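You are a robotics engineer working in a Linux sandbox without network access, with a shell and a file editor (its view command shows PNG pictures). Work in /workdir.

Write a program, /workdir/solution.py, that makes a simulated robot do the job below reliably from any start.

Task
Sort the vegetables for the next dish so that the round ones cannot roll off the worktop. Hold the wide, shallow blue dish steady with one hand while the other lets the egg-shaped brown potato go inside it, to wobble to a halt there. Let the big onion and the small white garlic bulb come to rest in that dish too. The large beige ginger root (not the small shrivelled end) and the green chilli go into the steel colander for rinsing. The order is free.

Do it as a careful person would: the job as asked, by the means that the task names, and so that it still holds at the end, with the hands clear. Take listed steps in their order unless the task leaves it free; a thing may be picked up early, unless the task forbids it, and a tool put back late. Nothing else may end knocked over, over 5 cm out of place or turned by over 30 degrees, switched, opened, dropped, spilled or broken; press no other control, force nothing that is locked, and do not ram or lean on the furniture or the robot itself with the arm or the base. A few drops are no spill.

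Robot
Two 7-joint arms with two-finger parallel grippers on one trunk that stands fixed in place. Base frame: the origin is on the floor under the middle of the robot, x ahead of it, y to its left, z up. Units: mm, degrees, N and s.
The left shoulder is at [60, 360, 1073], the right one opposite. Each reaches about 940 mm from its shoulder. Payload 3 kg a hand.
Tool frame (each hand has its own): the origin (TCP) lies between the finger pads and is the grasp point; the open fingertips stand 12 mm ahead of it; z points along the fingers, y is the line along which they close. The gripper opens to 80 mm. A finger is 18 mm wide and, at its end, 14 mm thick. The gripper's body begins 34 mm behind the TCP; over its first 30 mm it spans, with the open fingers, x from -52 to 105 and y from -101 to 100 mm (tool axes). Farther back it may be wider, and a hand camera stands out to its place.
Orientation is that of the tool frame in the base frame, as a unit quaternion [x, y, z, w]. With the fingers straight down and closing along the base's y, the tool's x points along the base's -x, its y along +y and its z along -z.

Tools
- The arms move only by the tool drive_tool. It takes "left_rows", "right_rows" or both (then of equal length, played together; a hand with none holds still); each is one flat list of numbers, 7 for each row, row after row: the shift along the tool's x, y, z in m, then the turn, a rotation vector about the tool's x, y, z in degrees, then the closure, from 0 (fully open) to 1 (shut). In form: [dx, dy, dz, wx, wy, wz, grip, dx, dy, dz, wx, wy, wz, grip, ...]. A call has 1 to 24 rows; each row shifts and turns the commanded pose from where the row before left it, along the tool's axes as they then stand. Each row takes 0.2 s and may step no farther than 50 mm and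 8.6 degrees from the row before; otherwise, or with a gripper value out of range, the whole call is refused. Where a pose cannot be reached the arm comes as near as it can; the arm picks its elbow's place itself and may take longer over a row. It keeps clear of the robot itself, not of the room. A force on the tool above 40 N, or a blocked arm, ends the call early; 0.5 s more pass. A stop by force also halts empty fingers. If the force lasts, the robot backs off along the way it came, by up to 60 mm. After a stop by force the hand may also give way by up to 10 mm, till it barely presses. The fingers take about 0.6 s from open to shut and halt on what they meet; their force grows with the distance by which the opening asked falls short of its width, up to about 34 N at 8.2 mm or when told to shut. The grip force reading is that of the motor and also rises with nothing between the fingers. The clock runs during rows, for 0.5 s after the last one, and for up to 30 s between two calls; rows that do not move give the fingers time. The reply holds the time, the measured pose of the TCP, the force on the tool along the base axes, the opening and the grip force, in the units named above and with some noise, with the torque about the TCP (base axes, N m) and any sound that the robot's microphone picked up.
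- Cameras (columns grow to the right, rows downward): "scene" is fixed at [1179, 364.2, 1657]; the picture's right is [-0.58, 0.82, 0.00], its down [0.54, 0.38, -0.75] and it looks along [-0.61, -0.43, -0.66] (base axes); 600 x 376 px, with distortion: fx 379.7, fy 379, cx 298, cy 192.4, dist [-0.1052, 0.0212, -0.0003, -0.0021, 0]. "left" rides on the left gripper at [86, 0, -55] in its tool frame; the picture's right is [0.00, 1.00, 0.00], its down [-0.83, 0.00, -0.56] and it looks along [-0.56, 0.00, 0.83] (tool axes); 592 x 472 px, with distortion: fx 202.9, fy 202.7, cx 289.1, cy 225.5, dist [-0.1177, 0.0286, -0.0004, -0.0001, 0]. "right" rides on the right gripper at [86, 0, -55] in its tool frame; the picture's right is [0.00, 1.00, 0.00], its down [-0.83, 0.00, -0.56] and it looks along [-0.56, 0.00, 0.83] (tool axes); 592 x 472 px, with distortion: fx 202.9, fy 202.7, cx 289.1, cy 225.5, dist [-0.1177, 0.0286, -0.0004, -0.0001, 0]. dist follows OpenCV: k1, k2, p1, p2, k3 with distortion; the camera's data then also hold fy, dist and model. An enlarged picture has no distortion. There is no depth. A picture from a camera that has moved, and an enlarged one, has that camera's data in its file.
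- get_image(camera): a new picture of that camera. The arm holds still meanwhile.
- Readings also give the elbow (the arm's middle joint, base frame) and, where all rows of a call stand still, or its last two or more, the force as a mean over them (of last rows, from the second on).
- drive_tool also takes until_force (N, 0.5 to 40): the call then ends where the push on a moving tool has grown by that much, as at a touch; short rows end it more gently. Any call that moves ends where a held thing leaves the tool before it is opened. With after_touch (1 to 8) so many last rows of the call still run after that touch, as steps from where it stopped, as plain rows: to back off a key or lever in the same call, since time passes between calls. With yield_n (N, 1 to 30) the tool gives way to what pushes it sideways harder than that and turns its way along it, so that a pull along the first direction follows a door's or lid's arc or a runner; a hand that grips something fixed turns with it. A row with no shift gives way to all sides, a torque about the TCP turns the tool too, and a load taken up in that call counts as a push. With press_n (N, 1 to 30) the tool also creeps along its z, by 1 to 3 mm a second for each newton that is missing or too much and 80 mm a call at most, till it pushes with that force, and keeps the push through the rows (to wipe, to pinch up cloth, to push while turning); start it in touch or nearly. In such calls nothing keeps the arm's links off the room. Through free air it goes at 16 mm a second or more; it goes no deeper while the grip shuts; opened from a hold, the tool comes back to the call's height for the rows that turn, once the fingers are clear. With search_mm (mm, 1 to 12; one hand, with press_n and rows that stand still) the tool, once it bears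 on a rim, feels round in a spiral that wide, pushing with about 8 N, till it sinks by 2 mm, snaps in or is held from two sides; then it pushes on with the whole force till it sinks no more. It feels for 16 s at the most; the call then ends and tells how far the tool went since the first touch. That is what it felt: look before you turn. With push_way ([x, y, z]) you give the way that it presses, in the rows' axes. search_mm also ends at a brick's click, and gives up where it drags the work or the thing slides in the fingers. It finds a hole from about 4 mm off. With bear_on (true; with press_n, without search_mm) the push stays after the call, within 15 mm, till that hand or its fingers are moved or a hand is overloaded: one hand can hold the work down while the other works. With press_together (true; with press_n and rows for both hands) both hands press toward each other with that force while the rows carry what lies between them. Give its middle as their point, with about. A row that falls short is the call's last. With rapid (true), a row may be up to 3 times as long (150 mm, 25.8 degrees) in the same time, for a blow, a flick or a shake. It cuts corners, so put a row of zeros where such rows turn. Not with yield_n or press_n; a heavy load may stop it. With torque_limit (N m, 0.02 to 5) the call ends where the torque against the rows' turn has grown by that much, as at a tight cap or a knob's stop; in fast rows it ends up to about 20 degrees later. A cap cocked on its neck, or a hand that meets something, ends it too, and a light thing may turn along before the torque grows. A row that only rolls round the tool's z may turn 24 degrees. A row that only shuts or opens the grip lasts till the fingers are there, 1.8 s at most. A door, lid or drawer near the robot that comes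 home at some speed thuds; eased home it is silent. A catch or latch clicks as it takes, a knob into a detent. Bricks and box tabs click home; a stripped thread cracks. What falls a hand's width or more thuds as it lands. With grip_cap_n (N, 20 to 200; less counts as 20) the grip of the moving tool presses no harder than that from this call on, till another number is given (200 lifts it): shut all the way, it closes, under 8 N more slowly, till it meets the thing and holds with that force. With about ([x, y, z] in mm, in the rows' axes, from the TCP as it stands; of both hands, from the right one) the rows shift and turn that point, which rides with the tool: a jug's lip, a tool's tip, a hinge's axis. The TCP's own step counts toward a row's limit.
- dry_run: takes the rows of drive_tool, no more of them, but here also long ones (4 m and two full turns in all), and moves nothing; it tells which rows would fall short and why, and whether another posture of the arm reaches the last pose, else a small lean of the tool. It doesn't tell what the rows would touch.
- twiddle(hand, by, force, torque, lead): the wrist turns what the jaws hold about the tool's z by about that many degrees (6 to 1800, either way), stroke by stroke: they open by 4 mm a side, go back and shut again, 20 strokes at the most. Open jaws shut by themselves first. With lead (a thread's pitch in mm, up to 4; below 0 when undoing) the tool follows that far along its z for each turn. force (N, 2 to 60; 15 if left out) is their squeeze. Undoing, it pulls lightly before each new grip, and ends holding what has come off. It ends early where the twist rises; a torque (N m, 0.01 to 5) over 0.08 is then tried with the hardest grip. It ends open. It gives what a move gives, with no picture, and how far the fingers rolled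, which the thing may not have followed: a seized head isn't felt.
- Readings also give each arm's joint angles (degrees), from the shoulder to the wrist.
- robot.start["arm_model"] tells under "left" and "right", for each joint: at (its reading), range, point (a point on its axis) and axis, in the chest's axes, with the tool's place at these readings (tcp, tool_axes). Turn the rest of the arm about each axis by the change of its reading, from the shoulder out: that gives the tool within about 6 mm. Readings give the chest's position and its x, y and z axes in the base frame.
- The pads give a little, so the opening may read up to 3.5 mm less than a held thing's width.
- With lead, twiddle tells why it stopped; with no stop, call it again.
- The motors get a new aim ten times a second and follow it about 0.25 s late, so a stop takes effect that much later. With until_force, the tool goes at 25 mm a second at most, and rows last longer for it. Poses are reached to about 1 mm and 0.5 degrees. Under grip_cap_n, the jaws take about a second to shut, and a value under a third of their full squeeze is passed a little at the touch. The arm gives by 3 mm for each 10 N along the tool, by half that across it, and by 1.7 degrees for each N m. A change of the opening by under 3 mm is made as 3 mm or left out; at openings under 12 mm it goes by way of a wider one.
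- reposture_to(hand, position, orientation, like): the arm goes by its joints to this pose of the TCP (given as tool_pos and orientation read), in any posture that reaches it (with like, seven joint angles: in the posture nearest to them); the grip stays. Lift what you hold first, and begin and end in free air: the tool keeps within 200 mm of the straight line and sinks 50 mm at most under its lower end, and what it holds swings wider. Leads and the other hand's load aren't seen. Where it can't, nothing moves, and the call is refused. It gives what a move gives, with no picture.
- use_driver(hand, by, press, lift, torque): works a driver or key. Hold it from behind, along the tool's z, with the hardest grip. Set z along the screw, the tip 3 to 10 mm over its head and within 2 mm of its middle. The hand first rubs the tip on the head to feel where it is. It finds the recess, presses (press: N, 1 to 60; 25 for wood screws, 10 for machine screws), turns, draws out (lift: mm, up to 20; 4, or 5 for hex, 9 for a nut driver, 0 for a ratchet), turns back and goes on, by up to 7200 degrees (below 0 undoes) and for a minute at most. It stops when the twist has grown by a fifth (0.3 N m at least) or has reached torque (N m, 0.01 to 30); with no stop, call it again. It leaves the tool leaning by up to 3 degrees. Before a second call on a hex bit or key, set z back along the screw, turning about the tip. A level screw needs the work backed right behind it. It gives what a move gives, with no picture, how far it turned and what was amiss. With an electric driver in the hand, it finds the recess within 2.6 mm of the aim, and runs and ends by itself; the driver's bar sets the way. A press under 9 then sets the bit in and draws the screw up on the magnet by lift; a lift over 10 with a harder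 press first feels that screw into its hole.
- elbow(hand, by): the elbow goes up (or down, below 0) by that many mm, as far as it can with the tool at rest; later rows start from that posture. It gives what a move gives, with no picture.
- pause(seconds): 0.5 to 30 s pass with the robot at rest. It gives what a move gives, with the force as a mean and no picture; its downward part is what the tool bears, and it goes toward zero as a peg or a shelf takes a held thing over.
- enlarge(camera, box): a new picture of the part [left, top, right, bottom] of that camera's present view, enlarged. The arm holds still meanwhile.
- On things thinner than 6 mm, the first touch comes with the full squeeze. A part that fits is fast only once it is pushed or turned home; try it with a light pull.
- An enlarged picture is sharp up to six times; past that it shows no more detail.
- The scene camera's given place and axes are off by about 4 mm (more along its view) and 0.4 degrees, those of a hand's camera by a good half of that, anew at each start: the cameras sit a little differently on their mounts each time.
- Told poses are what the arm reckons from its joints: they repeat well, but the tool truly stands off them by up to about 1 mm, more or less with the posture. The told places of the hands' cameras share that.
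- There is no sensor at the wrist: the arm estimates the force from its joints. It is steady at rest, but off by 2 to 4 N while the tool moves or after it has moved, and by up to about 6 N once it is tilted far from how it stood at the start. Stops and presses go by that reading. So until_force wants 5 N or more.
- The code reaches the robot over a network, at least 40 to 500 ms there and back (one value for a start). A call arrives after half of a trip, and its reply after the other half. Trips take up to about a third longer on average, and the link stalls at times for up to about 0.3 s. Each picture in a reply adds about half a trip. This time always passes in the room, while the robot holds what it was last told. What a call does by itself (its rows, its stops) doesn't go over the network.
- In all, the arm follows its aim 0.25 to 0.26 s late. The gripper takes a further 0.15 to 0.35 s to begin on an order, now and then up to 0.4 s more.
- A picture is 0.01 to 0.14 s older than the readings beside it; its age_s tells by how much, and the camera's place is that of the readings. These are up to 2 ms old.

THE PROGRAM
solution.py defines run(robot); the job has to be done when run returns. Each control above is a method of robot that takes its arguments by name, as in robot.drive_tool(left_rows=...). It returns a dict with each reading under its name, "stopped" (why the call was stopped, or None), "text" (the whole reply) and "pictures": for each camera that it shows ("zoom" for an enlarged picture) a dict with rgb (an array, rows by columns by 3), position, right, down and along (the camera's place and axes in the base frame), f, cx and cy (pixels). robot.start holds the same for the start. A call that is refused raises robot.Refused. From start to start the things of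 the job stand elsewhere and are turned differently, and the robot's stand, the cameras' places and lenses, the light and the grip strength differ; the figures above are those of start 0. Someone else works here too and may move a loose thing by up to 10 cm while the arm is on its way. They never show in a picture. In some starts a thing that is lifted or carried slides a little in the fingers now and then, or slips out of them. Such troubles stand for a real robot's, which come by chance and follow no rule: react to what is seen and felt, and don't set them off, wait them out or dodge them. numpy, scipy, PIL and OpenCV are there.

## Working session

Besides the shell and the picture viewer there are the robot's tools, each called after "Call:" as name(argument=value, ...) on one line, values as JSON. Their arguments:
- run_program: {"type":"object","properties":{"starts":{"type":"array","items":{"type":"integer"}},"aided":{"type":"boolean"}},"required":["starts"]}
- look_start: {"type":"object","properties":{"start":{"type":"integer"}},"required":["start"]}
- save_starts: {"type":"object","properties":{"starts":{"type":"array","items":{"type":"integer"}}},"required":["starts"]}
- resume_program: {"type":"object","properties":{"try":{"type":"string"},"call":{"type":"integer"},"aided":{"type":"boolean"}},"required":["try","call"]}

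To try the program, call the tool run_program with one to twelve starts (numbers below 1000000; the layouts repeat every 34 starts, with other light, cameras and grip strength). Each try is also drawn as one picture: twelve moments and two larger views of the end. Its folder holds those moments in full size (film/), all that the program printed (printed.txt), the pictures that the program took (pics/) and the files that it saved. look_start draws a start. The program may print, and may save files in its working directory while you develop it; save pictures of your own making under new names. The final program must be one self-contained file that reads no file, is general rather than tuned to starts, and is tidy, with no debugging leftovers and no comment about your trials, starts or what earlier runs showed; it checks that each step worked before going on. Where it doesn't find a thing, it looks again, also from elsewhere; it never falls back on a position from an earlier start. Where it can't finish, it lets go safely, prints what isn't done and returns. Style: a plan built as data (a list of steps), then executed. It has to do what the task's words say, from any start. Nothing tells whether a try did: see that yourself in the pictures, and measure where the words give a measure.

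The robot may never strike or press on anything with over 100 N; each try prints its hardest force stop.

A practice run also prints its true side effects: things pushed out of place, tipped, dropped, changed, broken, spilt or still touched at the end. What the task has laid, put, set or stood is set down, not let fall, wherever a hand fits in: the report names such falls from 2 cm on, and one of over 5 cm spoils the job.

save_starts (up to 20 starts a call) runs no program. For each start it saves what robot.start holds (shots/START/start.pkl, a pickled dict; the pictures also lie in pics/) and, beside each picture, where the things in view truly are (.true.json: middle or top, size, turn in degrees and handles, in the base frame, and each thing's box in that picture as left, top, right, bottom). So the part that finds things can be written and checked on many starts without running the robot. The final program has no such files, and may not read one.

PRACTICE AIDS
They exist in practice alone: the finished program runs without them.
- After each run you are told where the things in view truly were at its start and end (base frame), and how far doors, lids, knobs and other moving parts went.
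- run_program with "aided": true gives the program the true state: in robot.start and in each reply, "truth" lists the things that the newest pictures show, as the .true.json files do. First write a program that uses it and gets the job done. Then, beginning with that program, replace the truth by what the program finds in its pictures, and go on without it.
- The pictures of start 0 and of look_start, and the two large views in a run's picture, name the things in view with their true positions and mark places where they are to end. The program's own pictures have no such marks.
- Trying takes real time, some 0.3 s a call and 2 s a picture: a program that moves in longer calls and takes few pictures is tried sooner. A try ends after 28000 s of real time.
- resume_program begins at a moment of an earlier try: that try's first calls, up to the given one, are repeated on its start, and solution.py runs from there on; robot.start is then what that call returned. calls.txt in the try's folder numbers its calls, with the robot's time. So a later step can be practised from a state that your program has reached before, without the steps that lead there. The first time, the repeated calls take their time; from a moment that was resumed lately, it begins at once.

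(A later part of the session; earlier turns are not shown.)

```bash
cd /workdir; cat dev/p3_plan.py
```

```text
# ---------------------------------------------------------------------------- choosing poses

@dataclass
class Scene:
    """What has been seen so far."""
    vessels: dict = field(default_factory=dict)
    vegetables: dict = field(default_factory=dict)
    chayotes: list = field(default_factory=list)
    board: float = None
    wall: float = None

    def thing(self, name):
        return self.vessels.get(name) or self.vegetables.get(name)

    def set_vessel(self, name, vessel):
        """Takes in a new sighting of a vessel; what lies in it has moved along."""
        known = self.vessels.get(name, vessel)
        if vessel.handles is None:
            vessel.handles = known.handles
        for seen in self.vegetables.values():
            if seen.vessel == name:
                seen.centre = seen.centre + vessel.centre - known.centre
        self.vessels[name] = vessel


@dataclass
class Choice:
    pose: np.ndarray
    opening: float
    cost: float = 0.0
    width: float = None         # of what the fingers are to close on
    by_end: bool = False        # good for drawing the thing out, but not for carrying it


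def disc(radius):
    return cv2.getStructuringElement(cv2.MORPH_ELLIPSE, (2 * radius + 1,) * 2)


def vessel_surface(name, vessel):
    """Points on a vessel's inner face and on its handles, all round if these weren't seen."""
    points = lattice(*[np.arange(-HANDLE_REACH, HANDLE_REACH + 1)] * 2, [0]).reshape(-1, 3)
    radii = np.linalg.norm(points, axis=1)
    solid = radii <= PROFILES[name][-1, 0]
    if name == "colander":
        aside = 0 if vessel.handles is None else abs(points @ heading(vessel.handles + 90))
        solid |= (radii <= HANDLE_REACH) & (aside <= HANDLE_HALF_WIDTH)
    return np.column_stack([points[:, :2] + vessel.centre[:2].round(), np.interp(radii, *PROFILES[name].T)])[solid]


class Relief:
    """A height map of what stands on the worktop, also grown by a range of safety margins."""
    CORNER, SIZE = np.array([300, -950]), (850, 1750)
    MARGINS = (0, 2, 4, 7, 11, 16)

    def __init__(self, scene, other_hand=None, without=None):
        heights = np.zeros(self.SIZE, np.float32)
        for name, vessel in scene.vessels.items():
            if name != without:
                self.draw(heights, vessel_surface(name, vessel), 0)
        for name, seen in scene.vegetables.items():
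            if name != without:
                self.draw(heights, seen.surface(KINDS[name].top - KINDS[name].waist), 1)
        if scene.chayotes:
            self.draw(heights, np.vstack(scene.chayotes), 2)
        if other_hand is not None:
            self.draw(heights, other_hand, 6)
        if scene.board is not None:
            back = heights[int(scene.board) - self.CORNER[0]:]
            np.maximum(back, LOW_CLUTTER, out=back)
        if scene.wall is not None:
            heights[:, int(scene.wall) - self.CORNER[1] - 10:] = 1500
        self.grown = {0: heights}
        for last, margin in zip(self.MARGINS, self.MARGINS[1:]):
            self.grown[margin] = cv2.dilate(self.grown[last], disc(margin - last)) + (margin - last) / 2

    def cells(self, points):
        cells = np.clip(np.rint(points[..., :2] - self.CORNER).astype(int), 0, np.subtract(self.SIZE, 1))
        return cells[..., 0], cells[..., 1]

    def draw(self, heights, points, growth):
        layer = np.zeros_like(heights)
        np.maximum.at(layer, self.cells(points), points[:, 2])
        np.maximum(heights, cv2.dilate(layer, disc(growth)), out=heights)

    def overlap(self, points, margin):
        """How far a set of points has to rise to keep this margin; negative if it may sink."""
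        return (self.grown[margin][self.cells(points)] - points[..., 2]).max(-1)

    def share_covered(self, points, margin):
        return (self.grown[margin][self.cells(points)] > points[..., 2]).mean(-1)

    def crowding(self, points):
        """A cost that grows as the points come closer to things."""
        cells = self.cells(points)
        depths = np.array([(self.grown[margin][cells] - points[:, 2]).max() for margin in self.MARGINS])
        return np.clip(depths / 3, 0, 1) @ (40, 20, 10, 6, 4, 2)


def strain(side, poses):
    """A cost that grows toward the limits of the arm's reach and of its wrist, infinite past them."""
    along = rotation(poses[:, 3:])[..., 2]
    flange = poses[:, :3] - HAND_LENGTH * along - SHOULDER * (1, SIDES[side], 1)
    outward = unit(flange * (1, 1, 0))
    lean = (along * outward).sum(1)
    wrist = flange - WRIST_OFFSET * unit(outward - lean[:, None] * along)
    span = np.linalg.norm(wrist, axis=1)
    fold = np.arccos(np.clip((span ** 2 + FOREARM ** 2 - UPPER_ARM ** 2) / (2 * span * FOREARM), -1, 1))
    bend = 78 + np.degrees(np.arcsin(wrist[:, 2] / span) - fold - np.arcsin(lean))
    twist = SIDES[side] * (poses[:, 3] - np.degrees(np.arctan2(outward[:, 1], outward[:, 0])))
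    excess = np.stack([(span - 665) / 40, (390 - span) / 50, (30 - bend) / 20, (abs(twist + 45) - 115) / 35])
    return np.where((excess < 1).all(0), 12 * (np.maximum(excess, 0) ** 2).sum(0), np.inf)


def effort(hand, poses):
    """What it costs a hand to turn to these poses and to come down on them."""
    worst = np.maximum(strain(hand.side, poses), strain(hand.side, at_height(poses, LOOK_HEIGHT)))
    turn = abs(poses[:, 3:] - hand.pose[3:]).sum(1)
    return worst + 0.01 * turn + 0.04 * np.maximum(turn - level_gap(poses, hand.pose) / 2, 0)


def stances(hand, pitches, rolls):
    """The (yaw, pitch, roll) that a hand can choose from."""
    return lattice(SIDES[hand.side] * np.arange(-165, 91, 15), pitches, rolls).reshape(-1, 3)


def cheapest(costs, surcharge):
    """The index and sum where cost plus surcharge, which is slow to work out, is least."""
    best, least = None, np.inf
    for index in np.argsort(costs):
        if costs[index] >= least:
            break
        total = costs[index] + surcharge(index)
        if total < least:
            best, least = index, total
    if best is None:
        raise Setback("no pose is free and within reach")
    return best, least


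def pinches(seen, kind, yaw):
    """Ways to close across a vegetable at this yaw: (middle, width, opening, cost)."""
    if kind.shape == "ball":
        width = 2 * np.sqrt(len(seen.spots) / np.pi) + 2
        yield seen.centre, width, min(width + 22, FULL_OPENING), 0.0
        return
    forward, sideways = heading(yaw), heading(yaw + 90)
    along, across = seen.spots @ forward[:2], seen.spots @ sideways[:2]
    for shift in range(-48, 49, 4):
        slices = [across[abs(along - shift - part) <= 3] for part in (-6, 0, 6)]
        if min(map(len, slices)) == 0:
            continue
        lows, highs = np.array([(cut.min(), cut.max()) for cut in slices]).T
        middle, width = (highs.max() + lows.min()) / 2, highs.max() - lows.min() + 1
        room = 2 * abs(across[abs(along - shift) <= 14] - middle).max()
        low_slope, high_slope = (lows[2] - lows[0]) / 12, (highs[2] - highs[0]) / 12
        cost = 10 * abs(high_slope - low_slope) + 12 * abs(high_slope + low_slope)
        cost += 0.4 * np.hypot(shift, middle) + 0.1 * width + max(room - 68, 0)
        if room < FULL_OPENING - 3 and abs(high_slope - low_slope) < 1.2:
            yield seen.centre + shift * forward + middle * sideways, width, min(room + 20, FULL_OPENING), cost


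def choose_grasp(scene, relief, hand, name):
    kind, seen = KINDS[name], scene.vegetables[name]
    tilts = lattice(np.arange(-30, 31, 10), (-12, 0, 12)).reshape(-1, 2)
    options = np.array([(*middle, yaw, *tilt, width, opening, cost)
                        for yaw in SIDES[hand.side] * np.arange(-170.0, 101.0, 5.0)
                        for middle, width, opening, cost in pinches(seen, kind, yaw)
                        for tilt in tilts]).reshape(-1, 9)
    if len(options) == 0:
        raise Setback(f"the {name} doesn't fit between the fingers")
    poses, (widths, openings, costs) = options[:, :6], options[:, 6:].T
    axes, by_end = rotation(poses[:, 3:]), level_gap(poses, seen.centre) > 16
    # The palm must stay over the vegetable's top, and the fingertips over what it lies on.
    back = np.maximum(kind.grip - kind.waist, (kind.top - kind.waist) * -axes[:, 2, 2] - 32)
    poses[:, :3] -= back[:, None] * axes[..., 2]
    tips = 9 * abs(axes[:, 2, 0]) + (openings / 2 + 14) * abs(axes[:, 2, 1]) - 12 * axes[:, 2, 2]
    raised = np.maximum(WORKTOP + 3 + tips - poses[:, 2], 0)
    poses[:, 2] += raised
    pitch, roll = poses[:, 4], poses[:, 5]
    costs += effort(hand, poses) + 1.5 * (back + raised) + 0.4 * abs(roll) + 25 * by_end
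    costs += 0.08 * abs(pitch - 10) if kind.shape == "ball" else 0.25 * abs(pitch)

    def surcharge(index):
        points = to_base(poses[index], hand_points(openings[index]))
        if relief.overlap(points, 0) > 4 or points[-len(BODY):, 2].min() < LOW_CLUTTER:
            return np.inf
        return relief.crowding(points)

    best, cost = cheapest(costs, surcharge)
    return Choice(poses[best], openings[best], cost, widths[best], by_end[best] and not seen.vessel)


def choose_way_out(scene, relief, name, grasp):
    """The level shift, if one is needed, that draws a vegetable from under a rim and gives a hand room."""
    seen = scene.vegetables[name]
    if seen.vessel:
        return np.zeros(3)
    shifts = (np.arange(0, 121, 8)[:, None, None] * heading(np.arange(0, 360, 15))).reshape(-1, 3)
    foremost = min(thing.centre[0] for thing in (seen, *scene.vessels.values()))
    shifts = shifts[seen.centre[0] + shifts[:, 0] > foremost - 1]
    body, around = seen.surface(0)[::7], heading(np.arange(0, 360, 10))
    covered = Relief(Scene(scene.vessels)).share_covered(body + shifts[:, None], 7)
    room = seen.centre + np.vstack([65 * around, 110 * around + (0, 0, 45)])
    cramped = relief.share_covered(room + shifts[:, None], 0) if grasp.by_end else 0
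    moving = np.vstack([to_base(grasp.pose, hand_points(grasp.opening)), body[relief.overlap(body[:, None], 2) < 0]])

    def surcharge(index):
        return np.inf if relief.overlap(moving + np.linspace(0, shifts[index], 13)[:, None], 0).max() > 4 else 0

    costs = 200 * covered + 20 * (covered > 0) + 70 * cramped + 0.08 * np.linalg.norm(shifts, axis=1)
    best, _ = cheapest(costs, surcharge)
    return shifts[best]


def choose_release(scene, relief, hand, step, blocked):
    """The pose in a vessel from which the vegetable in the hand settles low, off those found blocked."""
    spread, load = SPREAD[step.vessel], hand.load
    spots = lattice(*[np.arange(-spread, spread + 1, 6)] * 2, [0]).reshape(-1, 3)
    spots = spots[np.linalg.norm(spots, axis=1) <= spread]
    astray = 2 * level_gap(spots, np.array(step.seat)) if step.seat else 0
    spots += scene.vessels[step.vessel].centre * (1, 1, 0)
    astray += sum(60 * (level_gap(spots, pose) < 30) for pose in blocked)
    poses, costs = [], []
    for angles in stances(hand, np.arange(-30, 31, 10), (-12, 0, 12)):
        carried = load.points @ rotation(angles).T
        middle = carried.mean(0)
        places = spots - middle * (1, 1, 0)
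        rests = relief.overlap(places[:, None] + carried[carried[:, 2] <= middle[2]], 0) + 2
        poses.append(np.column_stack([places[:, :2], rests, np.tile(angles, (len(spots), 1))]))
        tilt = 0.05 * abs(angles[1] - load.taken_at[4]) + 0.15 * abs(angles[2])
        costs.append(rests + middle[2] + astray + tilt)
    poses = np.vstack(poses)
    opening = min(hand.width + RELEASE_GAP, FULL_OPENING)
    points = hand_points(opening)

    def surcharge(index):
        placed = to_base(poses[index], points)
        rise = max(relief.overlap(placed, 2), 0)
        return 1.5 * rise + 0.25 * relief.crowding(placed + (0, 0, rise))

    best, _ = cheapest(np.hstack(costs) + effort(hand, poses), surcharge)
    pose = poses[best]
    pose[2] += max(relief.overlap(to_base(pose, points), 2), 0)
    return Choice(pose, opening)


def choose_viewpoint(scene, relief, hand, name):
    """A free pose from which the hand's camera looks steeply into a vessel."""
    angles = stances(hand, np.arange(-10, 31, 10), (-12, 0, 12))
    poses = np.hstack([scene.vessels[name].centre - SIGHT * rotation(angles)[..., 2], angles])
    costs = effort(hand, poses) + 0.15 * abs(angles[:, 1] - 20) + 0.15 * abs(angles[:, 2])
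    points = hand.points()
    best, _ = cheapest(costs, lambda index: np.inf if relief.overlap(to_base(poses[index], points), 11) > 0 else 0)
    return poses[best]


def choose_rim_hold(scene, relief, hand, name):
    """Where to pinch a vessel: on the hand's own side, off its handles, nearly straight across."""
    hold, vessel, side = RIM_HOLDS[name], scene.vessels[name], SIDES[hand.side]
    swings = np.arange(-25.0, 81.0, 5.0)
    if vessel.handles is not None:
        swings = swings[abs(heading(side * (90 + swings)) @ heading(vessel.handles)) < 0.8]
    places = vessel.centre + hold.radius * heading(side * (90 + swings))
    poses = np.array([(x, y, hold.height, side * swing, 0, side * hold.lean)
                      for (x, y, _), swing in zip(places, swings)])
    points = hand_points(hold.opening)

    def surcharge(index):
        placed = to_base(poses[index], points)
        return np.inf if relief.overlap(placed, 2) > 0 else relief.crowding(placed)

    best, _ = cheapest(effort(hand, poses) + 0.08 * abs(swings - 10), surcharge)
    return Choice(poses[best], hold.opening)


def route(relief, hand, goal, turning):
    """Poses from over the hand's place to over the goal, as low as what stands between allows.

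    The hand turns between the two shares of its way that turning names.
    """
    change = goal - hand.pose
    length = max(np.linalg.norm(change[:2]), 2 * abs(change[3:]).max() / np.ptp(turning))
    gone = np.linspace(0, 1, int(length / 8) + 2)
    turned = np.interp(gone, turning, (0, 1))
    poses = hand.pose + np.hstack([np.outer(gone, change[:3]), np.outer(turned, change[3:])])
    # The hand's lean changes evenly in the room, however far the hand turns about the upright.
    yaws = np.exp(1j * np.radians(poses[:, 3]))
    leans = np.interp(turned, (0, 1), ((poses[:, 4] + 1j * poses[:, 5]) * yaws)[[0, -1]]) / yaws
    poses[:, 4], poses[:, 5] = leans.real, leans.imag
    if length > 12:
        points = hand.points()
        needed = np.array([pose[2] + relief.overlap(to_base(pose, points), 16) + 8 for pose in poses])
        poses[:, 2] = np.maximum(poses[:, 2], (needed - length * abs(gone - gone[:, None])).max(1))
    return poses
```

```bash
cd /workdir; cat dev/p4_job.py
```

```text
# ------------------------------------------------------------------------------------ moving

TOUCH = 7.0                     # the force that ends a move toward something


@dataclass
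class Load:
    """A vegetable in a hand."""
    name: str
    points: np.ndarray          # its surface, in the tool frame
    taken_at: np.ndarray
    width: float


class Hand:
    def __init__(self, robot, side, readings):
        self.robot, self.side, self.readings = robot, side, readings
        self.opening = FULL_OPENING     # as asked for
        self.yaw = 0.0                  # as asked for: it tells which way round the wrist is turned
        self.load = None
        self.holds_dish = False

    @property
    def pose(self):
        axes = Rotation.from_quat(self.readings[f"{self.side}_orientation"]).as_matrix() * (-1, 1, -1)
        yaw, pitch, roll = Rotation.from_matrix(axes).as_euler("ZYX", degrees=True)
        return np.array([*self.readings[f"{self.side}_tool_pos"], self.yaw + wrapped(yaw - self.yaw), pitch, -roll])

    @property
    def width(self):
        return self.readings[f"{self.side}_width"]

    def points(self):
        """The hand and what it carries, in the tool frame."""
        return np.vstack([hand_points(self.width), *([self.load.points] if self.load else [])])

    def parts(self):
        """The same as convex pieces in the base frame, which hide what lies behind them."""
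        parts = fingers(self.width) + BODY_PARTS
        if self.load:
            parts.append(self.load.points + 5 * unit(self.load.points - self.load.points.mean(0)))
        return [to_base(self.pose, part) for part in parts]

    def is_at(self, pose, distance, angle):
        gap = abs(pose - self.pose)
        return np.linalg.norm(gap[:3]) < distance and gap[3:].max() < angle

    def drive(self, steps, **options):
        """Plays rows of shift and turn at the present opening; tells why it stopped early, if it did."""
        rows = [[*map(float, step), float(1 - self.opening / FULL_OPENING)] for step in steps]
        reply = self.robot.drive_tool(**{f"{self.side}_rows": sum(rows, [])}, **options)
        self.readings.update(reply)
        return reply["stopped"]

    def set_jaws(self, opening, **options):
        self.opening = opening
        self.drive(np.zeros((1, 6)), **options)

    def shut(self, force):
        self.set_jaws(0.0, grip_cap_n=force)
        self.drive(np.zeros((3, 6)))

    def loosen(self):
        self.set_jaws(min(self.width + RELEASE_GAP, FULL_OPENING))
        self.drive(np.zeros((4, 6)))

    def follow(self, poses, stride, **options):
        """Goes through the poses, easing in and out, by at most stride mm a row."""
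        poses = np.vstack([self.pose, poses])
        changes = np.diff(poses, axis=0)
        lengths = np.maximum(np.linalg.norm(changes[:, :3], axis=1) / stride,
                             abs(changes[:, 3:]).sum(1) / min(stride / 4, 8))
        marks = np.append(0, np.cumsum(lengths + 1e-6))
        count = int(marks[-1]) + 3
        speeds = np.minimum(np.minimum(np.arange(count), np.arange(count)[::-1]) + 1, 3)
        stops = np.append(0, np.cumsum(speeds)) / speeds.sum() * marks[-1]
        poses = np.column_stack([np.interp(stops, marks, column) for column in poses.T])
        axes = Rotation.from_matrix(rotation(poses[:, 3:]))
        steps = np.hstack([axes[:-1].inv().apply(np.diff(poses[:, :3], axis=0)) / 1000,
                           (axes[:-1].inv() * axes[1:]).as_rotvec(degrees=True)])
        for first in range(0, count, 24):
            stopped = self.drive(steps[first:first + 24], **options)
            self.yaw = poses[min(first + 12, count), 3]
            self.check_load()
            if stopped:
                return stopped
        return None

    def move(self, poses, stride):
        """A move through free air, which has to arrive."""
        stopped = self.follow(poses, stride)
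        if stopped or not self.is_at(np.atleast_2d(poses)[-1], 6, 4):
            raise Setback(f"the {self.side} hand fell short: {stopped}")

    def rise_to(self, height):
        if height > self.pose[2] + 1:
            self.move(at_height(self.pose, height), 12 if self.load else 25)

    def feel_down_to(self, pose):
        """Goes to the pose, or till it touches something; tells by how much it stays over it."""
        self.follow(pose, 12, until_force=TOUCH)
        return self.pose[2] - pose[2]

    def slide(self, shift):
        """Draws what it grips over the worktop, unless that meets something."""
        self.follow(self.pose + (*shift, 0, 0, 0), 8, until_force=TOUCH)

    def reach_round_rim(self, hold):
        self.set_jaws(hold.opening)
        if self.feel_down_to(hold.pose) > 4:
            raise Setback("the fingers didn't get round the rim")

    def check_hold(self, name):
        thinnest, thickest = RIM_HOLDS[name].widths
        if not thinnest < self.width < thickest:
            raise Setback(f"the {name} isn't held")

    def check_load(self):
        if self.load and self.width < 0.5 * self.load.width:
            name, self.load = self.load.name, None
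            raise Setback(f"the {name} slipped out of the {self.side} hand")


# ----------------------------------------------------------------------------------- the job

ATTEMPTS = 3


class Job:
    def __init__(self, robot):
        self.robot = robot
        readings = dict(robot.start)
        self.hands = {side: Hand(robot, side, readings) for side in SIDES}
        self.mount_errors = {side: mount_error(robot.start["pictures"][side]) for side in SIDES}
        self.overview_error = None      # by how much the fixed camera misplaces the colander
        self.latest_view = None
        self.scene = Scene()
        self.colander_shifted = False   # that is done once at most, to leave it near its place

    def other(self, hand):
        return self.hands[OTHER[hand.side]]

    def hand_near(self, name):
        return self.hands["left" if self.scene.thing(name).centre[1] > 0 else "right"]

    def relief(self, hand, without=None):
        """What this hand has to keep clear of, the other one holding the dish or else waiting."""
        other = self.other(hand)
        pose = other.pose if other.holds_dish else LOOKOUTS[other.side][0]
        return Relief(self.scene, to_base(pose, other.points()), without)

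    # Looking

    def view(self, camera):
        picture = self.robot.get_image(camera=camera)["pictures"][camera]
        parts = [part for hand in self.hands.values() for part in hand.parts()]
        self.latest_view = View(picture, self.mount_errors.get(camera, np.zeros(3)), parts)
        return self.latest_view

    def look(self, hand):
        """Brings the scene up to date from a new picture; gives the names of what is accounted for."""
        scene, view = self.scene, self.view(hand.side)
        shown = {holder.load.name for holder in self.hands.values() if holder.load}
        shown |= {"dish" for holder in self.hands.values() if holder.holds_dish}
        for name in PROFILES:
            vessel = find_vessel(view, name)
            if vessel:
                shown.add(name)
                scene.set_vessel(name, vessel)
        shown |= {name for name in KINDS if name not in shown and self.spot(view, name)}
        scene.chayotes.append(find_chayotes(view))
        if scene.board is None:
            scene.board = find_board(view)
        if scene.wall is None and hand.side == "left":
            scene.wall = find_wall(view)
        return shown

    def spot(self, view, name):
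        """Whether the view shows the vegetable near where it was; if so, its place is noted."""
        scene = self.scene
        known = scene.vegetables.get(name)
        others = [seen for other, seen in scene.vegetables.items() if other != name]
        for seen in find_vegetables(view, name, scene.vessels):
            if known and (seen.vessel != known.vessel or level_gap(seen.centre, known.centre) > 140):
                continue
            if seen.vessel != "colander" and any(level_gap(seen.centre, other.centre) < 20 for other in others):
                continue
            # In a vessel things hide each other, so a slanted view corrects only what is clearly off.
            slanted = known and known.vessel and view.slant(seen.centre) > 0.7
            if not slanted or level_gap(seen.centre, known.centre) > 15:
                scene.vegetables[name] = seen
            return True
        if known is None or known.vessel is None:
            return False
        return peeps_out(view, KINDS[name], scene.vessels[known.vessel].centre, PROFILES[known.vessel][0, 1])

    def search(self, name):
        """Looks from one lookout after the other, till one shows the thing."""
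        self.scene.vegetables.pop(name, None)
        if any(hand.holds_dish for hand in self.hands.values()):
            raise Setback(f"the {name} is out of sight")
        for lookouts in zip(*LOOKOUTS.values()):
            for hand, lookout in zip(self.hands.values(), lookouts):
                self.make_way(hand)
                self.travel(hand, lookout)
                if name in self.look(hand):
                    return
        raise Setback(f"the {name} is nowhere to be seen")

    def look_into(self, hand, name):
        """Looks into a vessel from above; gives the names of what is accounted for."""
        for _ in range(2):
            hand.rise_to(LOOK_HEIGHT)
            if not self.other(hand).holds_dish:
                self.make_way(hand)
                self.travel(hand, choose_viewpoint(self.scene, self.relief(hand), hand, name))
            shown = self.look(hand)
            if name in shown:
                return shown
            self.search(name)
        raise Setback(f"the {name} can't be made out from above")

    def has_moved(self, hand, name, if_unseen=False):
        """Whether a vessel has left its place, by this hand's camera or else by the other's."""
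        if self.other(hand).holds_dish:
            self.other(hand).check_hold("dish")
            return False
        for camera in (hand.side, OTHER[hand.side]):
            vessel = find_vessel(self.view(camera), name)
            if vessel:
                return level_gap(vessel.centre, self.scene.vessels[name].centre) > 9
        return if_unseen

    def watch_colander(self, hand):
        """The colander stands too high for a low hand's camera, so the fixed one checks its place."""
        known = self.scene.vessels.get("colander")
        if self.overview_error is not None and level_gap(hand.pose, known.centre) < 450:
            seen = find_colander(self.view("scene"))
            if seen and 30 < level_gap(seen.centre + self.overview_error, known.centre) < 140:
                self.scene.set_vessel("colander", Vessel(seen.centre + self.overview_error))
                raise Setback("the colander has been moved")

    # Getting about

    def travel(self, hand, goal):
        """Goes up, across and down to a pose in free air."""
        if hand.is_at(goal, 1.0, 1.0):
            return
        other, turning = self.other(hand), (0, 1)
        if other.holds_dish:
            leaving = level_gap(goal, other.pose) > level_gap(hand.pose, other.pose)
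            turning = (0.5, 1) if leaving else (0, 0.5)
        poses = route(Relief(self.scene), hand, goal, turning)
        hand.rise_to(poses[0, 2])
        hand.move(poses, 22 if hand.load else 40)
        if poses[-1, 2] > goal[2] + 1 and hand.feel_down_to(goal) > 5:
            raise Setback(f"something is in the way of the {hand.side} hand")

    def park(self, hand):
        if not hand.is_at(LOOKOUTS[hand.side][0], 5, 3):
            self.travel(hand, LOOKOUTS[hand.side][0])

    def make_way(self, hand):
        if not self.other(hand).holds_dish:
            self.park(self.other(hand))

    def home_in(self, hand, name, choose):
        """Comes down over a pose in two stages, each time only once two looks agree on the thing's place."""
        choice, stage = choose(hand, name), 0
        for _ in range(7):
            expected, last = self.scene.thing(name).centre, choice
            self.travel(hand, at_height(choice.pose, choice.pose[2] + HOVER if stage else LOOK_HEIGHT))
            if name not in self.look(hand):
                hand.rise_to(hand.pose[2] + 50)
                if name not in self.look(hand):
                    self.search(name)
                    self.make_way(hand)
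            self.watch_colander(hand)
            choice = choose(hand, name)
            shift = level_gap(self.scene.thing(name).centre, expected)
            if shift > 25 or abs(choice.pose - last.pose)[3:].max() > 40:
                stage = 0
            elif shift < (6 if stage else 12):
                stage += 1
            if stage == 2:
                self.travel(hand, at_height(choice.pose, hand.pose[2]))
                return choice
        raise Setback(f"the {name} doesn't stay where it is")

    # Handling

    def hand_for(self, step):
        """The hand that takes the vegetable best, of those that reach its vessel."""
        costs = {}
        for hand in self.hands.values():
            leaning = lattice([0], (-30, 0, 30), (-25, 0, 25)).reshape(-1, 3)
            over_vessel = np.hstack([np.tile(self.scene.vessels[step.vessel].centre, (len(leaning), 1)), leaning])
            if np.isfinite(strain(hand.side, over_vessel)).any():
                with suppress(Setback):
                    grasp = self.grasp_for(hand, step.vegetable)
                    costs[hand] = grasp.cost - 0.1 * SIDES[hand.side] * grasp.pose[1]
        if not costs:
            raise Setback(f"no hand can take the {step.vegetable} to the {step.vessel}")
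        return min(costs, key=costs.get)

    def rim_hold_for(self, hand, name):
        return choose_rim_hold(self.scene, self.relief(hand, name), hand, name)

    def grasp_for(self, hand, name):
        return choose_grasp(self.scene, self.relief(hand, name), hand, name)

    def shift_colander(self, name):
        """Draws the colander a little way off a vegetable, if that lies in its shelter."""
        seen = self.scene.vegetables[name]
        away = (self.scene.vessels["colander"].centre - seen.centre) * (1, 1, 0)
        if seen.vessel or self.colander_shifted or np.linalg.norm(away) > COLANDER_SHELTER:
            return
        hand = self.hand_near("colander")
        self.look_into(hand, "colander")
        hold = self.rim_hold_for(hand, "colander")
        self.travel(hand, at_height(hold.pose, LOOK_HEIGHT))
        hand.reach_round_rim(hold)
        hand.shut(RIM_HOLDS["colander"].squeeze)
        hand.check_hold("colander")
        self.colander_shifted = True
        hand.slide(COLANDER_SHIFT * unit(away))
        self.let_go(hand)
        self.look_into(hand, "colander")

    def steady_dish(self, hand):
        self.make_way(hand)
        hand.reach_round_rim(self.home_in(hand, "dish", self.rim_hold_for))
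        if self.has_moved(self.other(hand), "dish"):
            raise Setback("the dish has been moved")
        hand.shut(RIM_HOLDS["dish"].squeeze)
        hand.holds_dish = True
        hand.check_hold("dish")

    def pick(self, hand, name):
        """Draws the vegetable clear and lifts it; one that had to be taken by its end is taken anew."""
        for tries_left in (2, 1, 0):
            grasp = self.home_in(hand, name, self.grasp_for)
            way_out = choose_way_out(self.scene, self.relief(hand, name), name, grasp)
            self.grip(hand, name, grasp)
            if way_out.any():
                hand.slide(way_out)
                hand.load.taken_at = hand.pose
            if not (grasp.by_end and tries_left):
                break
            self.set_free(hand)
        hand.rise_to(hand.pose[2] + 20)

    def grip(self, hand, name, grasp):
        kind = KINDS[name]
        if grasp.opening < hand.opening - 3:
            hand.set_jaws(grasp.opening)
        if hand.feel_down_to(grasp.pose) > 5:
            raise Setback(f"the hand met something on its way down to the {name}")
        hand.shut(kind.squeeze)
        if not max(grasp.width - 14, 6) < hand.width < grasp.width + 10:
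            raise Setback(f"the fingers didn't close on the {name} as they should")
        seen = self.scene.vegetables.pop(name)
        surface = np.vstack([seen.surface(-kind.waist)[::13], seen.surface(kind.waist)[::13]])
        hand.load = Load(name, to_tool(at_height(grasp.pose, hand.pose[2]), surface), hand.pose, hand.width)

    def put(self, hand, step):
        """Lowers the vegetable into its vessel, and lets go if the vessel is still where it was."""
        entry, blocked = PROFILES[step.vessel][-1, 1] + 55, []
        hand.rise_to(entry)
        for attempt in range(3):
            release = choose_release(self.scene, self.relief(hand), hand, step, blocked)
            self.travel(hand, at_height(release.pose, max(entry, release.pose[2] + 20)))
            if not self.has_moved(hand, step.vessel, if_unseen=attempt == 0):
                if hand.feel_down_to(release.pose) > 18:
                    blocked.append(release.pose)
                elif not self.has_moved(hand, step.vessel):
                    break
            self.look_into(hand, step.vessel)
        else:
            raise Setback(f"the way into the {step.vessel} is blocked")
        self.set_free(hand, step.vessel)

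    def set_free(self, hand, vessel_name=None):
        """Opens the fingers a little round what they carry, and draws them up."""
        load, hand.load = hand.load, None
        points = to_base(hand.pose, load.points)
        self.scene.vegetables[load.name] = vegetable_at(points.mean(0), points, vessel_name)
        hand.loosen()
        hand.move(at_height(hand.pose, hand.pose[2] + 30), 6)
        self.withdraw(hand)

    def withdraw(self, hand):
        hand.rise_to(LOOK_HEIGHT)
        if hand.opening < FULL_OPENING:
            hand.set_jaws(FULL_OPENING)

    def see_at_rest(self, hand, step):
        """Watches the vegetable till it lies still, and checks that it does so in its vessel."""
        self.look_into(hand, step.vessel)
        for _ in range(10):
            earlier = self.latest_view
            self.robot.pause(seconds=1.0)
            shown = self.look(hand)
            if not stirs(earlier, self.latest_view, self.scene.vessels[step.vessel].centre):
                break
        if step.vegetable not in shown:
            self.search(step.vegetable)
        if not self.is_done(step):
            raise Setback(f"the {step.vegetable} didn't stay in the {step.vessel}")

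    def let_go(self, hand):
        """Leaves the hand empty, open and clear over the worktop."""
        if hand.load:
            place = hand.load.taken_at
            self.travel(hand, at_height(place, place[2] + 30))
            hand.feel_down_to(place)
            self.set_free(hand)
        if hand.holds_dish:
            with suppress(Setback):
                self.park(self.other(hand))
            hand.set_jaws(RIM_HOLDS["dish"].opening)
            hand.holds_dish = False
        if hand.opening == 0:
            hand.loosen()
        self.withdraw(hand)

    # The plan

    def perform(self, step):
        for name in (step.vessel, step.vegetable):
            if self.scene.thing(name) is None:
                self.search(name)
        if self.is_done(step):
            return
        if step.vessel == "colander":
            self.shift_colander(step.vegetable)
        hand = self.hand_for(step)
        helper = self.other(hand)
        if step.steadied:
            self.steady_dish(helper)
        self.make_way(hand)
        self.pick(hand, step.vegetable)
        self.put(hand, step)
        self.see_at_rest(hand, step)
        if step.steadied:
            self.let_go(helper)
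            self.look_into(helper, step.vessel)

    def is_done(self, step):
        seen = self.scene.vegetables.get(step.vegetable)
        if seen is None or seen.vessel != step.vessel:
            return False
        return level_gap(seen.centre, self.scene.vessels[step.vessel].centre) < WELL[step.vessel]

    def attempt(self, action, *arguments):
        """Tries an action; after a setback, both hands let go and look anew. Tells whether it worked."""
        try:
            action(*arguments)
            return True
        except (Setback, self.robot.Refused) as setback:
            print(f"Setback: {setback}")
        for hand in sorted(self.hands.values(), key=lambda hand: hand.holds_dish):
            with suppress(Setback, self.robot.Refused):
                self.let_go(hand)
        with suppress(Setback, self.robot.Refused):
            self.survey()
        return False

    def clear_hands(self):
        for hand in self.hands.values():
            self.park(hand)

    def survey(self):
        self.clear_hands()
        shown = self.look(self.hands["left"]) | self.look(self.hands["right"])
        seen = find_colander(self.view("scene")) if "colander" in shown else None
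        if seen:
            self.overview_error = self.scene.vessels["colander"].centre - seen.centre

    def review(self):
        """Looks into the vessels once more, and forgets what should be there but isn't in view."""
        for vessel_name in list(self.scene.vessels):
            shown = self.look_into(self.hand_near(vessel_name), vessel_name)
            self.scene.vegetables = {name: seen for name, seen in self.scene.vegetables.items()
                                     if name in shown or seen.vessel != vessel_name}

    def execute(self, plan):
        """Works through the plan, and once more through what isn't done; gives what is left then."""
        self.attempt(self.survey)
        for _ in range(2):
            for step in plan:
                for _ in range(ATTEMPTS):
                    if self.attempt(self.perform, step):
                        break
            self.attempt(self.review)
            undone = [step for step in plan if not self.is_done(step)]
            if not undone:
                break
        self.attempt(self.clear_hands)
        return undone


def run(robot):
    undone = Job(robot).execute(PLAN)
    for step in undone:
        print(f"Not done: the {step.vegetable} isn't in the {step.vessel}.")
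    if not undone:
        print("All the vegetables are sorted.")
```

```bash
cd /workdir; ls runs/022_start48; cat runs/022_start48/printed.txt; sed 's/ j\[.*el[-0-9]*//' runs/022_start48/log.txt | grep -n -E "==|choose|Setback|STOP" | head -80; cat dev/hooks.py
```

```text
calls.txt
film
film.png
log.txt
pics
printed.txt
solution.py
v01.pkl
v02.pkl
v03.pkl
v04.pkl
v05.pkl
v06.pkl
v07.pkl
v08.pkl
v09.pkl
v10.pkl
v11.pkl
v12.pkl
v13.pkl
v14.pkl
v15.pkl
v16.pkl
v17.pkl
v18.pkl
v19.pkl
v20.pkl
v21.pkl
v22.pkl
v23.pkl
v24.pkl
v25.pkl
v26.pkl
v27.pkl
v28.pkl
v29.pkl
v30.pkl
v31.pkl
v32.pkl
v33.pkl
v34.pkl
v35.pkl
v36.pkl
v37.pkl
v38.pkl
v39.pkl
v40.pkl
v41.pkl
v42.pkl
v43.pkl
v44.pkl
v45.pkl
v46.pkl
v47.pkl
v48.pkl
v49.pkl
v50.pkl
v51.pkl
v52.pkl
v53.pkl
Setback: the fingers didn't close on the ginger as they should
All the vegetables are sorted.
END potato r24 z935 garlic r31 z933 onion r49 z969
6:== Step(vegetable='chilli', vessel='colander', seat=None, steadied=False)
7:choose_grasp right ['chilli'] [ 588.5 -243.4  916.   -60.     0.     0. ] open 38 cost 13.7 w 18.49038105676658  (0.2s)
8:choose_grasp right ['chilli'] [ 588.5 -243.4  916.   -60.     0.     0. ] open 38 cost 13.7 w 18.49038105676658  (0.2s)
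12:choose_grasp right ['chilli'] [ 587.9 -241.2  916.   -60.     0.     0. ] open 39 cost 15.0 w 18.62435565298214  (0.1s)
16:choose_grasp right ['chilli'] [ 589.7 -244.4  916.   -60.     0.     0. ] open 37 cost 14.3 w 17.12435565298214  (0.1s)
24:choose_release right ['chilli', []] [ 629.3 -473.9  953.3   75.     0.     0. ] open 29 cost 0.0 w None  (0.1s)
41:== Step(vegetable='ginger', vessel='colander', seat=None, steadied=False)
42:choose_grasp right ['ginger'] [ 708.9 -263.2  920.    15.     0.     0. ] open 79 cost 22.5 w 58.59519456676262  (0.1s)
43:choose_grasp right ['ginger'] [ 708.9 -263.2  920.    15.     0.     0. ] open 79 cost 22.5 w 58.59519456676262  (0.1s)
47:choose_grasp right ['ginger'] [ 706.9 -262.2  920.    20.     0.     0. ] open 80 cost 21.4 w 61.91763801301802  (0.1s)
51:choose_grasp right ['ginger'] [ 707.2 -261.8  920.    15.     0.     0. ] open 80 cost 22.7 w 61.21557062914577  (0.1s)
56:Setback: the fingers didn't close on the ginger as they should
66:== Step(vegetable='ginger', vessel='colander', seat=None, steadied=False)
67:choose_grasp right ['ginger'] [ 653.7 -275.7  919.9   30.    10.     0. ] open 80 cost 38.7 w 65.63139720814412  (0.2s)
68:choose_grasp right ['ginger'] [ 653.7 -275.7  919.9   30.    10.     0. ] open 80 cost 38.7 w 65.63139720814412  (0.2s)
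72:choose_grasp right ['ginger'] [ 654.9 -276.   919.6   30.    20.     0. ] open 80 cost 41.4 w 65.99742261192856  (0.2s)
77:choose_grasp right ['ginger'] [ 655.3 -276.5  919.6   30.    20.     0. ] open 80 cost 41.1 w 67.13139720814412  (0.2s)
83:choose_release right ['ginger', []] [ 631.6 -488.2  970.4  -45.   -10.     0. ] open 79 cost 0.0 w None  (0.1s)
101:== Step(vegetable='garlic', vessel='dish', seat=(-30, -6), steadied=False)
102:choose_grasp left ['garlic'] [578.3 212.8 920.9   0.   10.    0. ] open 78 cost 9.0 w 55.98560287612603  (0.0s)
103:choose_grasp right ['garlic'] [575.4 211.3 927.5   5.  -20.  -12. ] open 78 cost 40.0 w 55.98560287612603  (0.1s)
105:choose_grasp left ['garlic'] [578.3 212.8 920.9   0.   10.    0. ] open 78 cost 9.0 w 55.98560287612603  (0.0s)
108:choose_grasp left ['garlic'] [576.5 212.2 920.9   0.   10.    0. ] open 78 cost 9.0 w 55.98560287612603  (0.0s)
111:choose_grasp left ['garlic'] [575.8 211.8 920.9   0.   10.    0. ] open 78 cost 9.0 w 55.98560287612603  (0.0s)
118:choose_release left ['garlic', []] [611.3 -52.9 934.1 -15.   10.   12. ] open 67 cost 0.0 w None  (1.1s)
134:== Step(vegetable='potato', vessel='dish', seat=None, steadied=True)
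135:choose_grasp left ['potato'] [652.9 335.6 929.  -75.    0.    0. ] open 80 cost 14.2 w 63.66506037192895  (0.1s)
137:choose_rim_hold right ['dish'] [ 623.1 -144.8  943.   -10.     0.   -30. ] open 66 cost 0.0 w None  (0.0s)
141:choose_rim_hold right ['dish'] [ 622.6 -142.5  943.   -10.     0.   -30. ] open 66 cost 0.0 w None  (0.0s)
145:choose_rim_hold right ['dish'] [ 622.3 -143.   943.   -10.     0.   -30. ] open 66 cost 0.0 w None  (0.0s)
151:choose_grasp left ['potato'] [652.9 335.6 929.  -75.    0.    0. ] open 80 cost 15.1 w 63.66506037192895  (0.1s)
154:choose_grasp left ['potato'] [652.2 336.7 929.  -80.    0.    0. ] open 80 cost 12.6 w 62.636106532747064  (0.1s)
157:choose_grasp left ['potato'] [652.1 337.3 929.  -75.    0.    0. ] open 80 cost 12.7 w 61.164802646406294  (0.1s)
164:choose_release left ['potato', []] [ 657.9  -22.9  959.2 -120.   -30.     0. ] open 78 cost 0.0 w None  (2.7s)
185:== Step(vegetable='onion', vessel='dish', seat=None, steadied=False)
186:choose_grasp left ['onion'] [697.9 227.8 938.8  40.   30.    0. ] open 80 cost 16.1 w 71.04352870101911  (0.0s)
188:choose_grasp left ['onion'] [697.9 227.8 938.8  40.   30.    0. ] open 80 cost 16.1 w 71.04352870101911  (0.0s)
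191:choose_grasp left ['onion'] [697.9 227.  938.8  40.   30.    0. ] open 80 cost 13.5 w 74.08391347633811  (0.0s)
194:choose_grasp left ['onion'] [697.7 226.7 938.8  40.   30.    0. ] open 80 cost 13.5 w 73.74752594594648  (0.0s)
200:choose_release left ['onion', []] [619.3  -2.6 971.   15.   20.    0. ] open 80 cost 0.0 w None  (1.4s)
205:  #157 t260.9 l n5 {'until_force': 7.0} -> [619.9  -2.8 974.1  15.3  19.6  -0.1] w71.3 g26.7 F[-1.8, 0.2, 0.0] STOP stopped in row 5 (left hand): the force on the tool changed by as much as was asked; the commanded pose now lies on the row's line, as far along as th


# ---- development hooks
import pickle as _pk, time as _time
np.set_printoptions(precision=1, suppress=True, linewidth=220)
_TN={'potato':'potato','onion':'onion','garlic':'garlic bulb','ginger':'ginger root','chilli':'chilli','dish':'serving dish','colander':'colander'}
import builtins as _b
def print(*a):
    with open('log.txt','a') as f: _b.print(*a,file=f)
    if str(a[0]).startswith(('Setback','Not done','All the','END')): _b.print(*a)
class _Spy:
    def __init__(s,r): s.r=r; s.start=r.start; s.Refused=r.Refused; s.truth={}; s.foot={}; s.n=0; s.calls=0; s.elbow=-1e9; s.last={n:np.array(t['centre']) for n,m in _TN.items() for t in r.start.get('truth',[]) if t['name']==m}
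    def drive_tool(s,**k):
        r=s.r.drive_tool(**k); s.calls+=1; h='left' if 'left_rows' in k else 'right'
        s.elbow=max(s.elbow,r['left_elbow'][1])
        o={a:b for a,b in k.items() if 'rows' not in a}
        print(f"  #{s.calls} t{r['t']} {h[0]} n{len(k[h+'_rows'])//7} {o or ''} -> {_JOB[0].hands[h].pose_of(r)} w{r[h+'_width']} g{r[h+'_grip_force']} F{r[h+'_ft_force']} j{[round(v) for v in r[h+'_joint angles']]} el{round(r[h+'_elbow'][1])}", ('STOP '+r['stopped'][:150]) if r['stopped'] else '', *[l for l in r['text'].split('\n') if 'sound' in l.lower() or 'heard' in l.lower()])
        return r
    def get_image(s,**k):
        if s.n>150: raise RuntimeError('dev: too many pictures')
        r=s.r.get_image(**k); s.calls+=1; s.truth={t['name']:t for t in r.get('truth',[])}
        for n,m in _TN.items():
            if m in s.truth:
                c=np.array(s.truth[m]['centre'])
                if n in s.last and np.linalg.norm(c-s.last[n])>4: print('   truth moved',n,s.last[n],c,'tilt',s.truth[m]['tilt'])
                s.last[n]=c; s.foot[n]=s.truth[m]['foot_top_z'][0]
        return r
    def __getattr__(s,n):
        def f(**k): s.calls+=1; return getattr(s.r,n)(**k)
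        return f
def _pose_of(self,r):
    old=self.readings; self.readings=r; p=self.pose; self.readings=old; return p
Hand.pose_of=_pose_of
_JOB=[]; _T0=_time.time()
_init=Job.__init__
def _jinit(self,robot): _JOB.append(self); _init(self,robot)
Job.__init__=_jinit
_vinit=View.__init__
def _view(self,picture,error,parts):
    spy=_JOB[0].robot; spy.n+=1
    _pk.dump((picture,error,parts,spy.truth,{k:(v.centre,v.handles) for k,v in _JOB[0].scene.vessels.items()}),open(f'v{spy.n:02d}.pkl','wb')); _vinit(self,picture,error,parts)
View.__init__=_view
_look=Job.look
def _jlook(self,hand):
    shown=_look(self,hand); out=[]
    for n in sorted(shown):
        t=self.scene.vessels.get(n) or self.scene.vegetables.get(n)
        if t is None: continue
        tr=self.robot.truth.get(_TN[n])
        out.append(f"{n}{'@'+t.vessel[:3] if getattr(t,'vessel',None) else ''}"+(f"~{(t.centre-tr['centre'])[:2]}" if tr else f"{t.centre[:2].round()}"))
    print(f'LOOK v{self.robot.n:02d} {hand.side}',*out); return shown
Job.look=_jlook
def _wrap(n):
    f=globals()[n]
    def g(*a):
        t=_time.time(); c=f(*a); print(f'{n} {a[2].side} {[getattr(x,"vegetable",x) for x in a[3:]]} {c.pose} open {c.opening:.0f} cost {c.cost:.1f} w {c.width} {'BY_END' if c.by_end else ''} ({_time.time()-t:.1f}s)'); return c
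    globals()[n]=g
for _n in ('choose_grasp','choose_release','choose_rim_hold'): _wrap(_n)
_hm=Job.has_moved
def _jhm(self,hand,name,**k):
    n0=self.robot.n; r=_hm(self,hand,name,**k); print('has_moved',name,k,r,'views',n0+1,self.robot.n); return r
Job.has_moved=_jhm
_fv=find_vessel
def find_vessel(v,n):
    r=_fv(v,n); tr=_JOB[0].robot.truth.get(_TN[n])
    if r and tr and level_gap(r.centre,np.array(tr['centre']))>5: print('   OFF',n,_JOB[0].robot.n,(r.centre-tr['centre'])[:2],'slant',round(v.slant(r.centre),2))
    return r
_perform=Job.perform
def _jperform(self,step): print('==',step); _perform(self,step)
Job.perform=_jperform
_run=run
def run(robot):
    spy=_Spy(robot)
    if not {'left','right'}<=set(spy.start.get('pictures',{})):
        spy.start=dict(spy.start); spy.start['pictures']={c:robot.get_image(camera=c)['pictures'][c] for c in ('left','right')}
    _run(spy); s=_JOB[0].scene; print('END',*[f"{n} r{level_gap(spy.last[n],spy.last['dish']):.0f} z{spy.last[n][2]:.0f}" for n in ('potato','garlic','onion') if n in spy.last and 'dish' in spy.last]); print('wall',s.wall,'board',s.board,'max elbow',spy.elbow,'calls',spy.calls,'pics',spy.n,'real',round(_time.time()-_T0))
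_fc=find_colander
def find_colander(v):
    r=_fc(v); j=_JOB[0]
    if v.origin[2]>1500:
        tr=j.robot.truth.get('colander'); e=j.overview_error
        print(f'  SCENE v{j.robot.n:02d}', None if r is None else ((r.centre+(0 if e is None else e)-j.scene.vessels['colander'].centre)[:2], 'raw' if e is None else ''))
    return r
_cw=choose_way_out
def choose_way_out(*a):
    r=_cw(*a); r.any() and print('END? no: way out',a[2],r); return r
```

```bash
cd /workdir; sed 's/ j\[.*el[-0-9]*//' runs/022_start48/log.txt | sed -n 41,100p | cut -c1-220
```

```text
== Step(vegetable='ginger', vessel='colander', seat=None, steadied=False)
choose_grasp right ['ginger'] [ 708.9 -263.2  920.    15.     0.     0. ] open 79 cost 22.5 w 58.59519456676262  (0.1s)
choose_grasp right ['ginger'] [ 708.9 -263.2  920.    15.     0.     0. ] open 79 cost 22.5 w 58.59519456676262  (0.1s)
  #34 t57.6 r n14  -> [ 708.5 -262.1 1064.6   15.1   -0.    -0.2] w80.1 g0.0 F[-0.7, -3.0, -0.1] 
LOOK v13 right chilli@col~[-2.9 -1.5] dish~[0.5 2. ] ginger~[ 2.3 -0.8]
  SCENE v14 (array([1.2, 1. ]), '')
choose_grasp right ['ginger'] [ 706.9 -262.2  920.    20.     0.     0. ] open 80 cost 21.4 w 61.91763801301802  (0.1s)
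  #37 t59.9 r n4  -> [ 706.6 -262.5  985.9   20.1    0.2    0.2] w80.1 g0.0 F[-1.1, -1.7, 0.3] 
LOOK v15 right ginger~[ 2.7 -1. ]
  SCENE v16 (array([2.5, 4.5]), '')
choose_grasp right ['ginger'] [ 707.2 -261.8  920.    15.     0.     0. ] open 80 cost 22.7 w 61.21557062914577  (0.1s)
  #40 t61.9 r n3  -> [ 707.5 -262.3  986.1   14.8   -0.2    0. ] w80.1 g0.0 F[-0.1, -0.7, -1.2] 
  #41 t65.3 r n8 {'until_force': 7.0} -> [ 707.2 -261.5  920.1   14.8    0.2   -0.1] w80.1 g0.1 F[-1.1, -1.1, 1.4] 
  #42 t68.5 r n1 {'grip_cap_n': 30} -> [ 707.3 -261.5  920.2   14.8    0.2   -0.1] w0.0 g23.9 F[-1.0, -1.1, 1.4] 
  #43 t69.7 r n3  -> [ 707.3 -261.5  920.2   14.8    0.2   -0.1] w0.0 g24.4 F[-1.1, -1.0, 1.2] 
Setback: the fingers didn't close on the ginger as they should
  #44 t70.8 r n1  -> [ 707.3 -261.5  920.2   14.8    0.2   -0.1] w13.0 g0.3 F[-1.1, -1.0, 1.3] 
  #45 t72.2 r n4  -> [ 707.3 -261.5  920.2   14.8    0.2   -0.1] w13.0 g0.1 F[-1.2, -1.0, 1.3] 
  #46 t74.3 r n8  -> [ 706.9 -261.4 1064.8   14.8    0.2   -0.1] w13.0 g0.2 F[-2.4, -1.6, 0.5] 
  #47 t75.9 r n1  -> [ 706.8 -261.4 1064.8   14.8    0.2   -0.1] w80.1 g0.0 F[-2.4, -1.5, 0.6] 
  #48 t77.7 r n6  -> [ 690.8 -350.2 1179.6    0.3    7.9    0.2] w80.1 g0.0 F[-1.4, 0.0, -0.1] 
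   truth moved ginger [ 701. -263.  914.] [ 637. -278.  914.] tilt 0
LOOK v17 left dish~[0.5 0. ] garlic~[ 1.2 -0.2] onion~[-0.2  0.4] potato~[ 1.2 -3.3]
LOOK v18 right chilli@col~[-2.9 -3.1] colander~[-1.5  2. ] dish~[-1.  4.] ginger~[ 2.9 -0.2]
  SCENE v19 (array([1. , 0.8]), '')
== Step(vegetable='ginger', vessel='colander', seat=None, steadied=False)
choose_grasp right ['ginger'] [ 653.7 -275.7  919.9   30.    10.     0. ] open 80 cost 38.7 w 65.63139720814412  (0.2s)
choose_grasp right ['ginger'] [ 653.7 -275.7  919.9   30.    10.     0. ] open 80 cost 38.7 w 65.63139720814412  (0.2s)
  #52 t82.1 r n7  -> [ 653.3 -274.7 1065.9   30.1   10.    -0.3] w80.1 g0.0 F[-1.1, -1.2, 0.0] 
LOOK v20 right chilli@col~[-2.9 -3.1] dish~[0.  2.2] ginger~[ 3.1 -1.2]
  SCENE v21 (array([0.8, 1. ]), '')
choose_grasp right ['ginger'] [ 654.9 -276.   919.6   30.    20.     0. ] open 80 cost 41.4 w 65.99742261192856  (0.2s)
  #55 t84.8 r n4  -> [ 655.4 -276.6 1050.6   29.9   20.1   -0. ] w80.1 g0.0 F[-1.3, -0.7, -1.3] 
  #56 t88.1 r n8 {'until_force': 7.0} -> [ 654.7 -276.   985.8   29.9   19.8   -0. ] w80.1 g0.1 F[-0.3, -0.1, -0.1] 
LOOK v22 right chilli@col~[-2.9 -3.1] ginger~[ 3.4 -1.6]
  SCENE v23 (array([0.8, 2.8]), '')
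choose_grasp right ['ginger'] [ 655.3 -276.5  919.6   30.    20.     0. ] open 80 cost 41.1 w 67.13139720814412  (0.2s)
  #59 t92.4 r n8 {'until_force': 7.0} -> [ 654.8 -276.5  919.2   29.9   19.8    0.1] w80.1 g0.1 F[-1.4, -1.3, -1.9] 
  #60 t93.8 r n1 {'grip_cap_n': 30} -> [ 654.9 -276.3  919.    29.9   20.3    0.1] w66.0 g27.4 F[0.0, -0.2, -0.3] 
  #61 t95.0 r n3  -> [ 654.9 -276.3  919.    29.9   20.3    0.1] w66.0 g26.9 F[0.2, -0.2, -0.3] 
  #62 t96.3 r n4  -> [ 654.7 -276.6  938.9   29.9   20.3    0.1] w66.0 g26.6 F[0.9, -0.5, -4.5] 
  #63 t99.7 r n14  -> [ 654.1 -276.9 1079.9   29.9   20.3    0.1] w66.0 g27.8 F[-1.4, -1.2, -4.4] 
choose_release right ['ginger', []] [ 631.6 -488.2  970.4  -45.   -10.     0. ] open 79 cost 0.0 w None  (0.1s)
  #64 t105.3 r n24  -> [ 632.3 -485.4 1079.9  -43.5   -9.7    0.5] w66.0 g27.3 F[-1.6, 0.8, -0.8] 
  #65 t106.1 r n1  -> [ 632.2 -487.8 1080.8  -44.7   -9.9    0. ] w66.0 g27.0 F[0.0, 0.6, -1.5] 
   truth moved ginger [ 637. -278.  914.] [ 630. -475. 1068.] tilt 31
has_moved colander {'if_unseen': True} False views 24 24
  #67 t111.3 r n12 {'until_force': 7.0} -> [ 632.1 -488.5  970.6  -45.2   -9.9   -0.3] w66.0 g27.6 F[0.2, -1.7, 1.1] 
   truth moved ginger [ 630. -475. 1068.] [ 630. -475.  958.] tilt 31
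has_moved colander {} False views 25 26
  #70 t112.8 r n1  -> [ 632.2 -488.6  970.6  -45.2   -9.7   -0.2] w79.0 g0.1 F[0.8, -2.4, 0.7] 
  #71 t114.2 r n4  -> [ 632.2 -488.6  970.6  -45.2   -9.7   -0.2] w79.0 g0.2 F[0.8, -2.3, 0.8] 
  #72 t116.3 r n8  -> [ 631.8 -488.5  999.6  -45.2  -10.1   -0.2] w79.0 g0.2 F[-1.3, 0.5, -1.0] 
  #73 t117.9 r n5  -> [ 631.6 -488.6 1065.2  -45.2  -10.    -0.2] w79.0 g0.1 F[-1.2, -1.1, -1.8] 
  #74 t118.7 r n1  -> [ 631.7 -488.6 1065.   -45.2  -10.1   -0.2] w79.0 g0.1 F[-1.2, -1.1, -1.5] 
  #75 t121.1 r n9  -> [ 654.2 -521.7 1163.8  -59.8   19.9   -0.2] w79.0 g0.0 F[-1.5, 0.2, -1.6] 
   truth moved ginger [ 629. -475.  958.] [ 623. -476.  942.] tilt 26
   truth moved chilli [ 636. -475.  934.] [ 648. -482.  932.] tilt 37
LOOK v27 right chilli@col~[-16.2   3.6] colander~[-0.8  0.8] ginger@col~[ 2.  -3.8]
LOOK v28 right chilli@col~[-16.2   4.1] colander~[-0.8  1.2] ginger@col~[ 2.2 -3.4]
```

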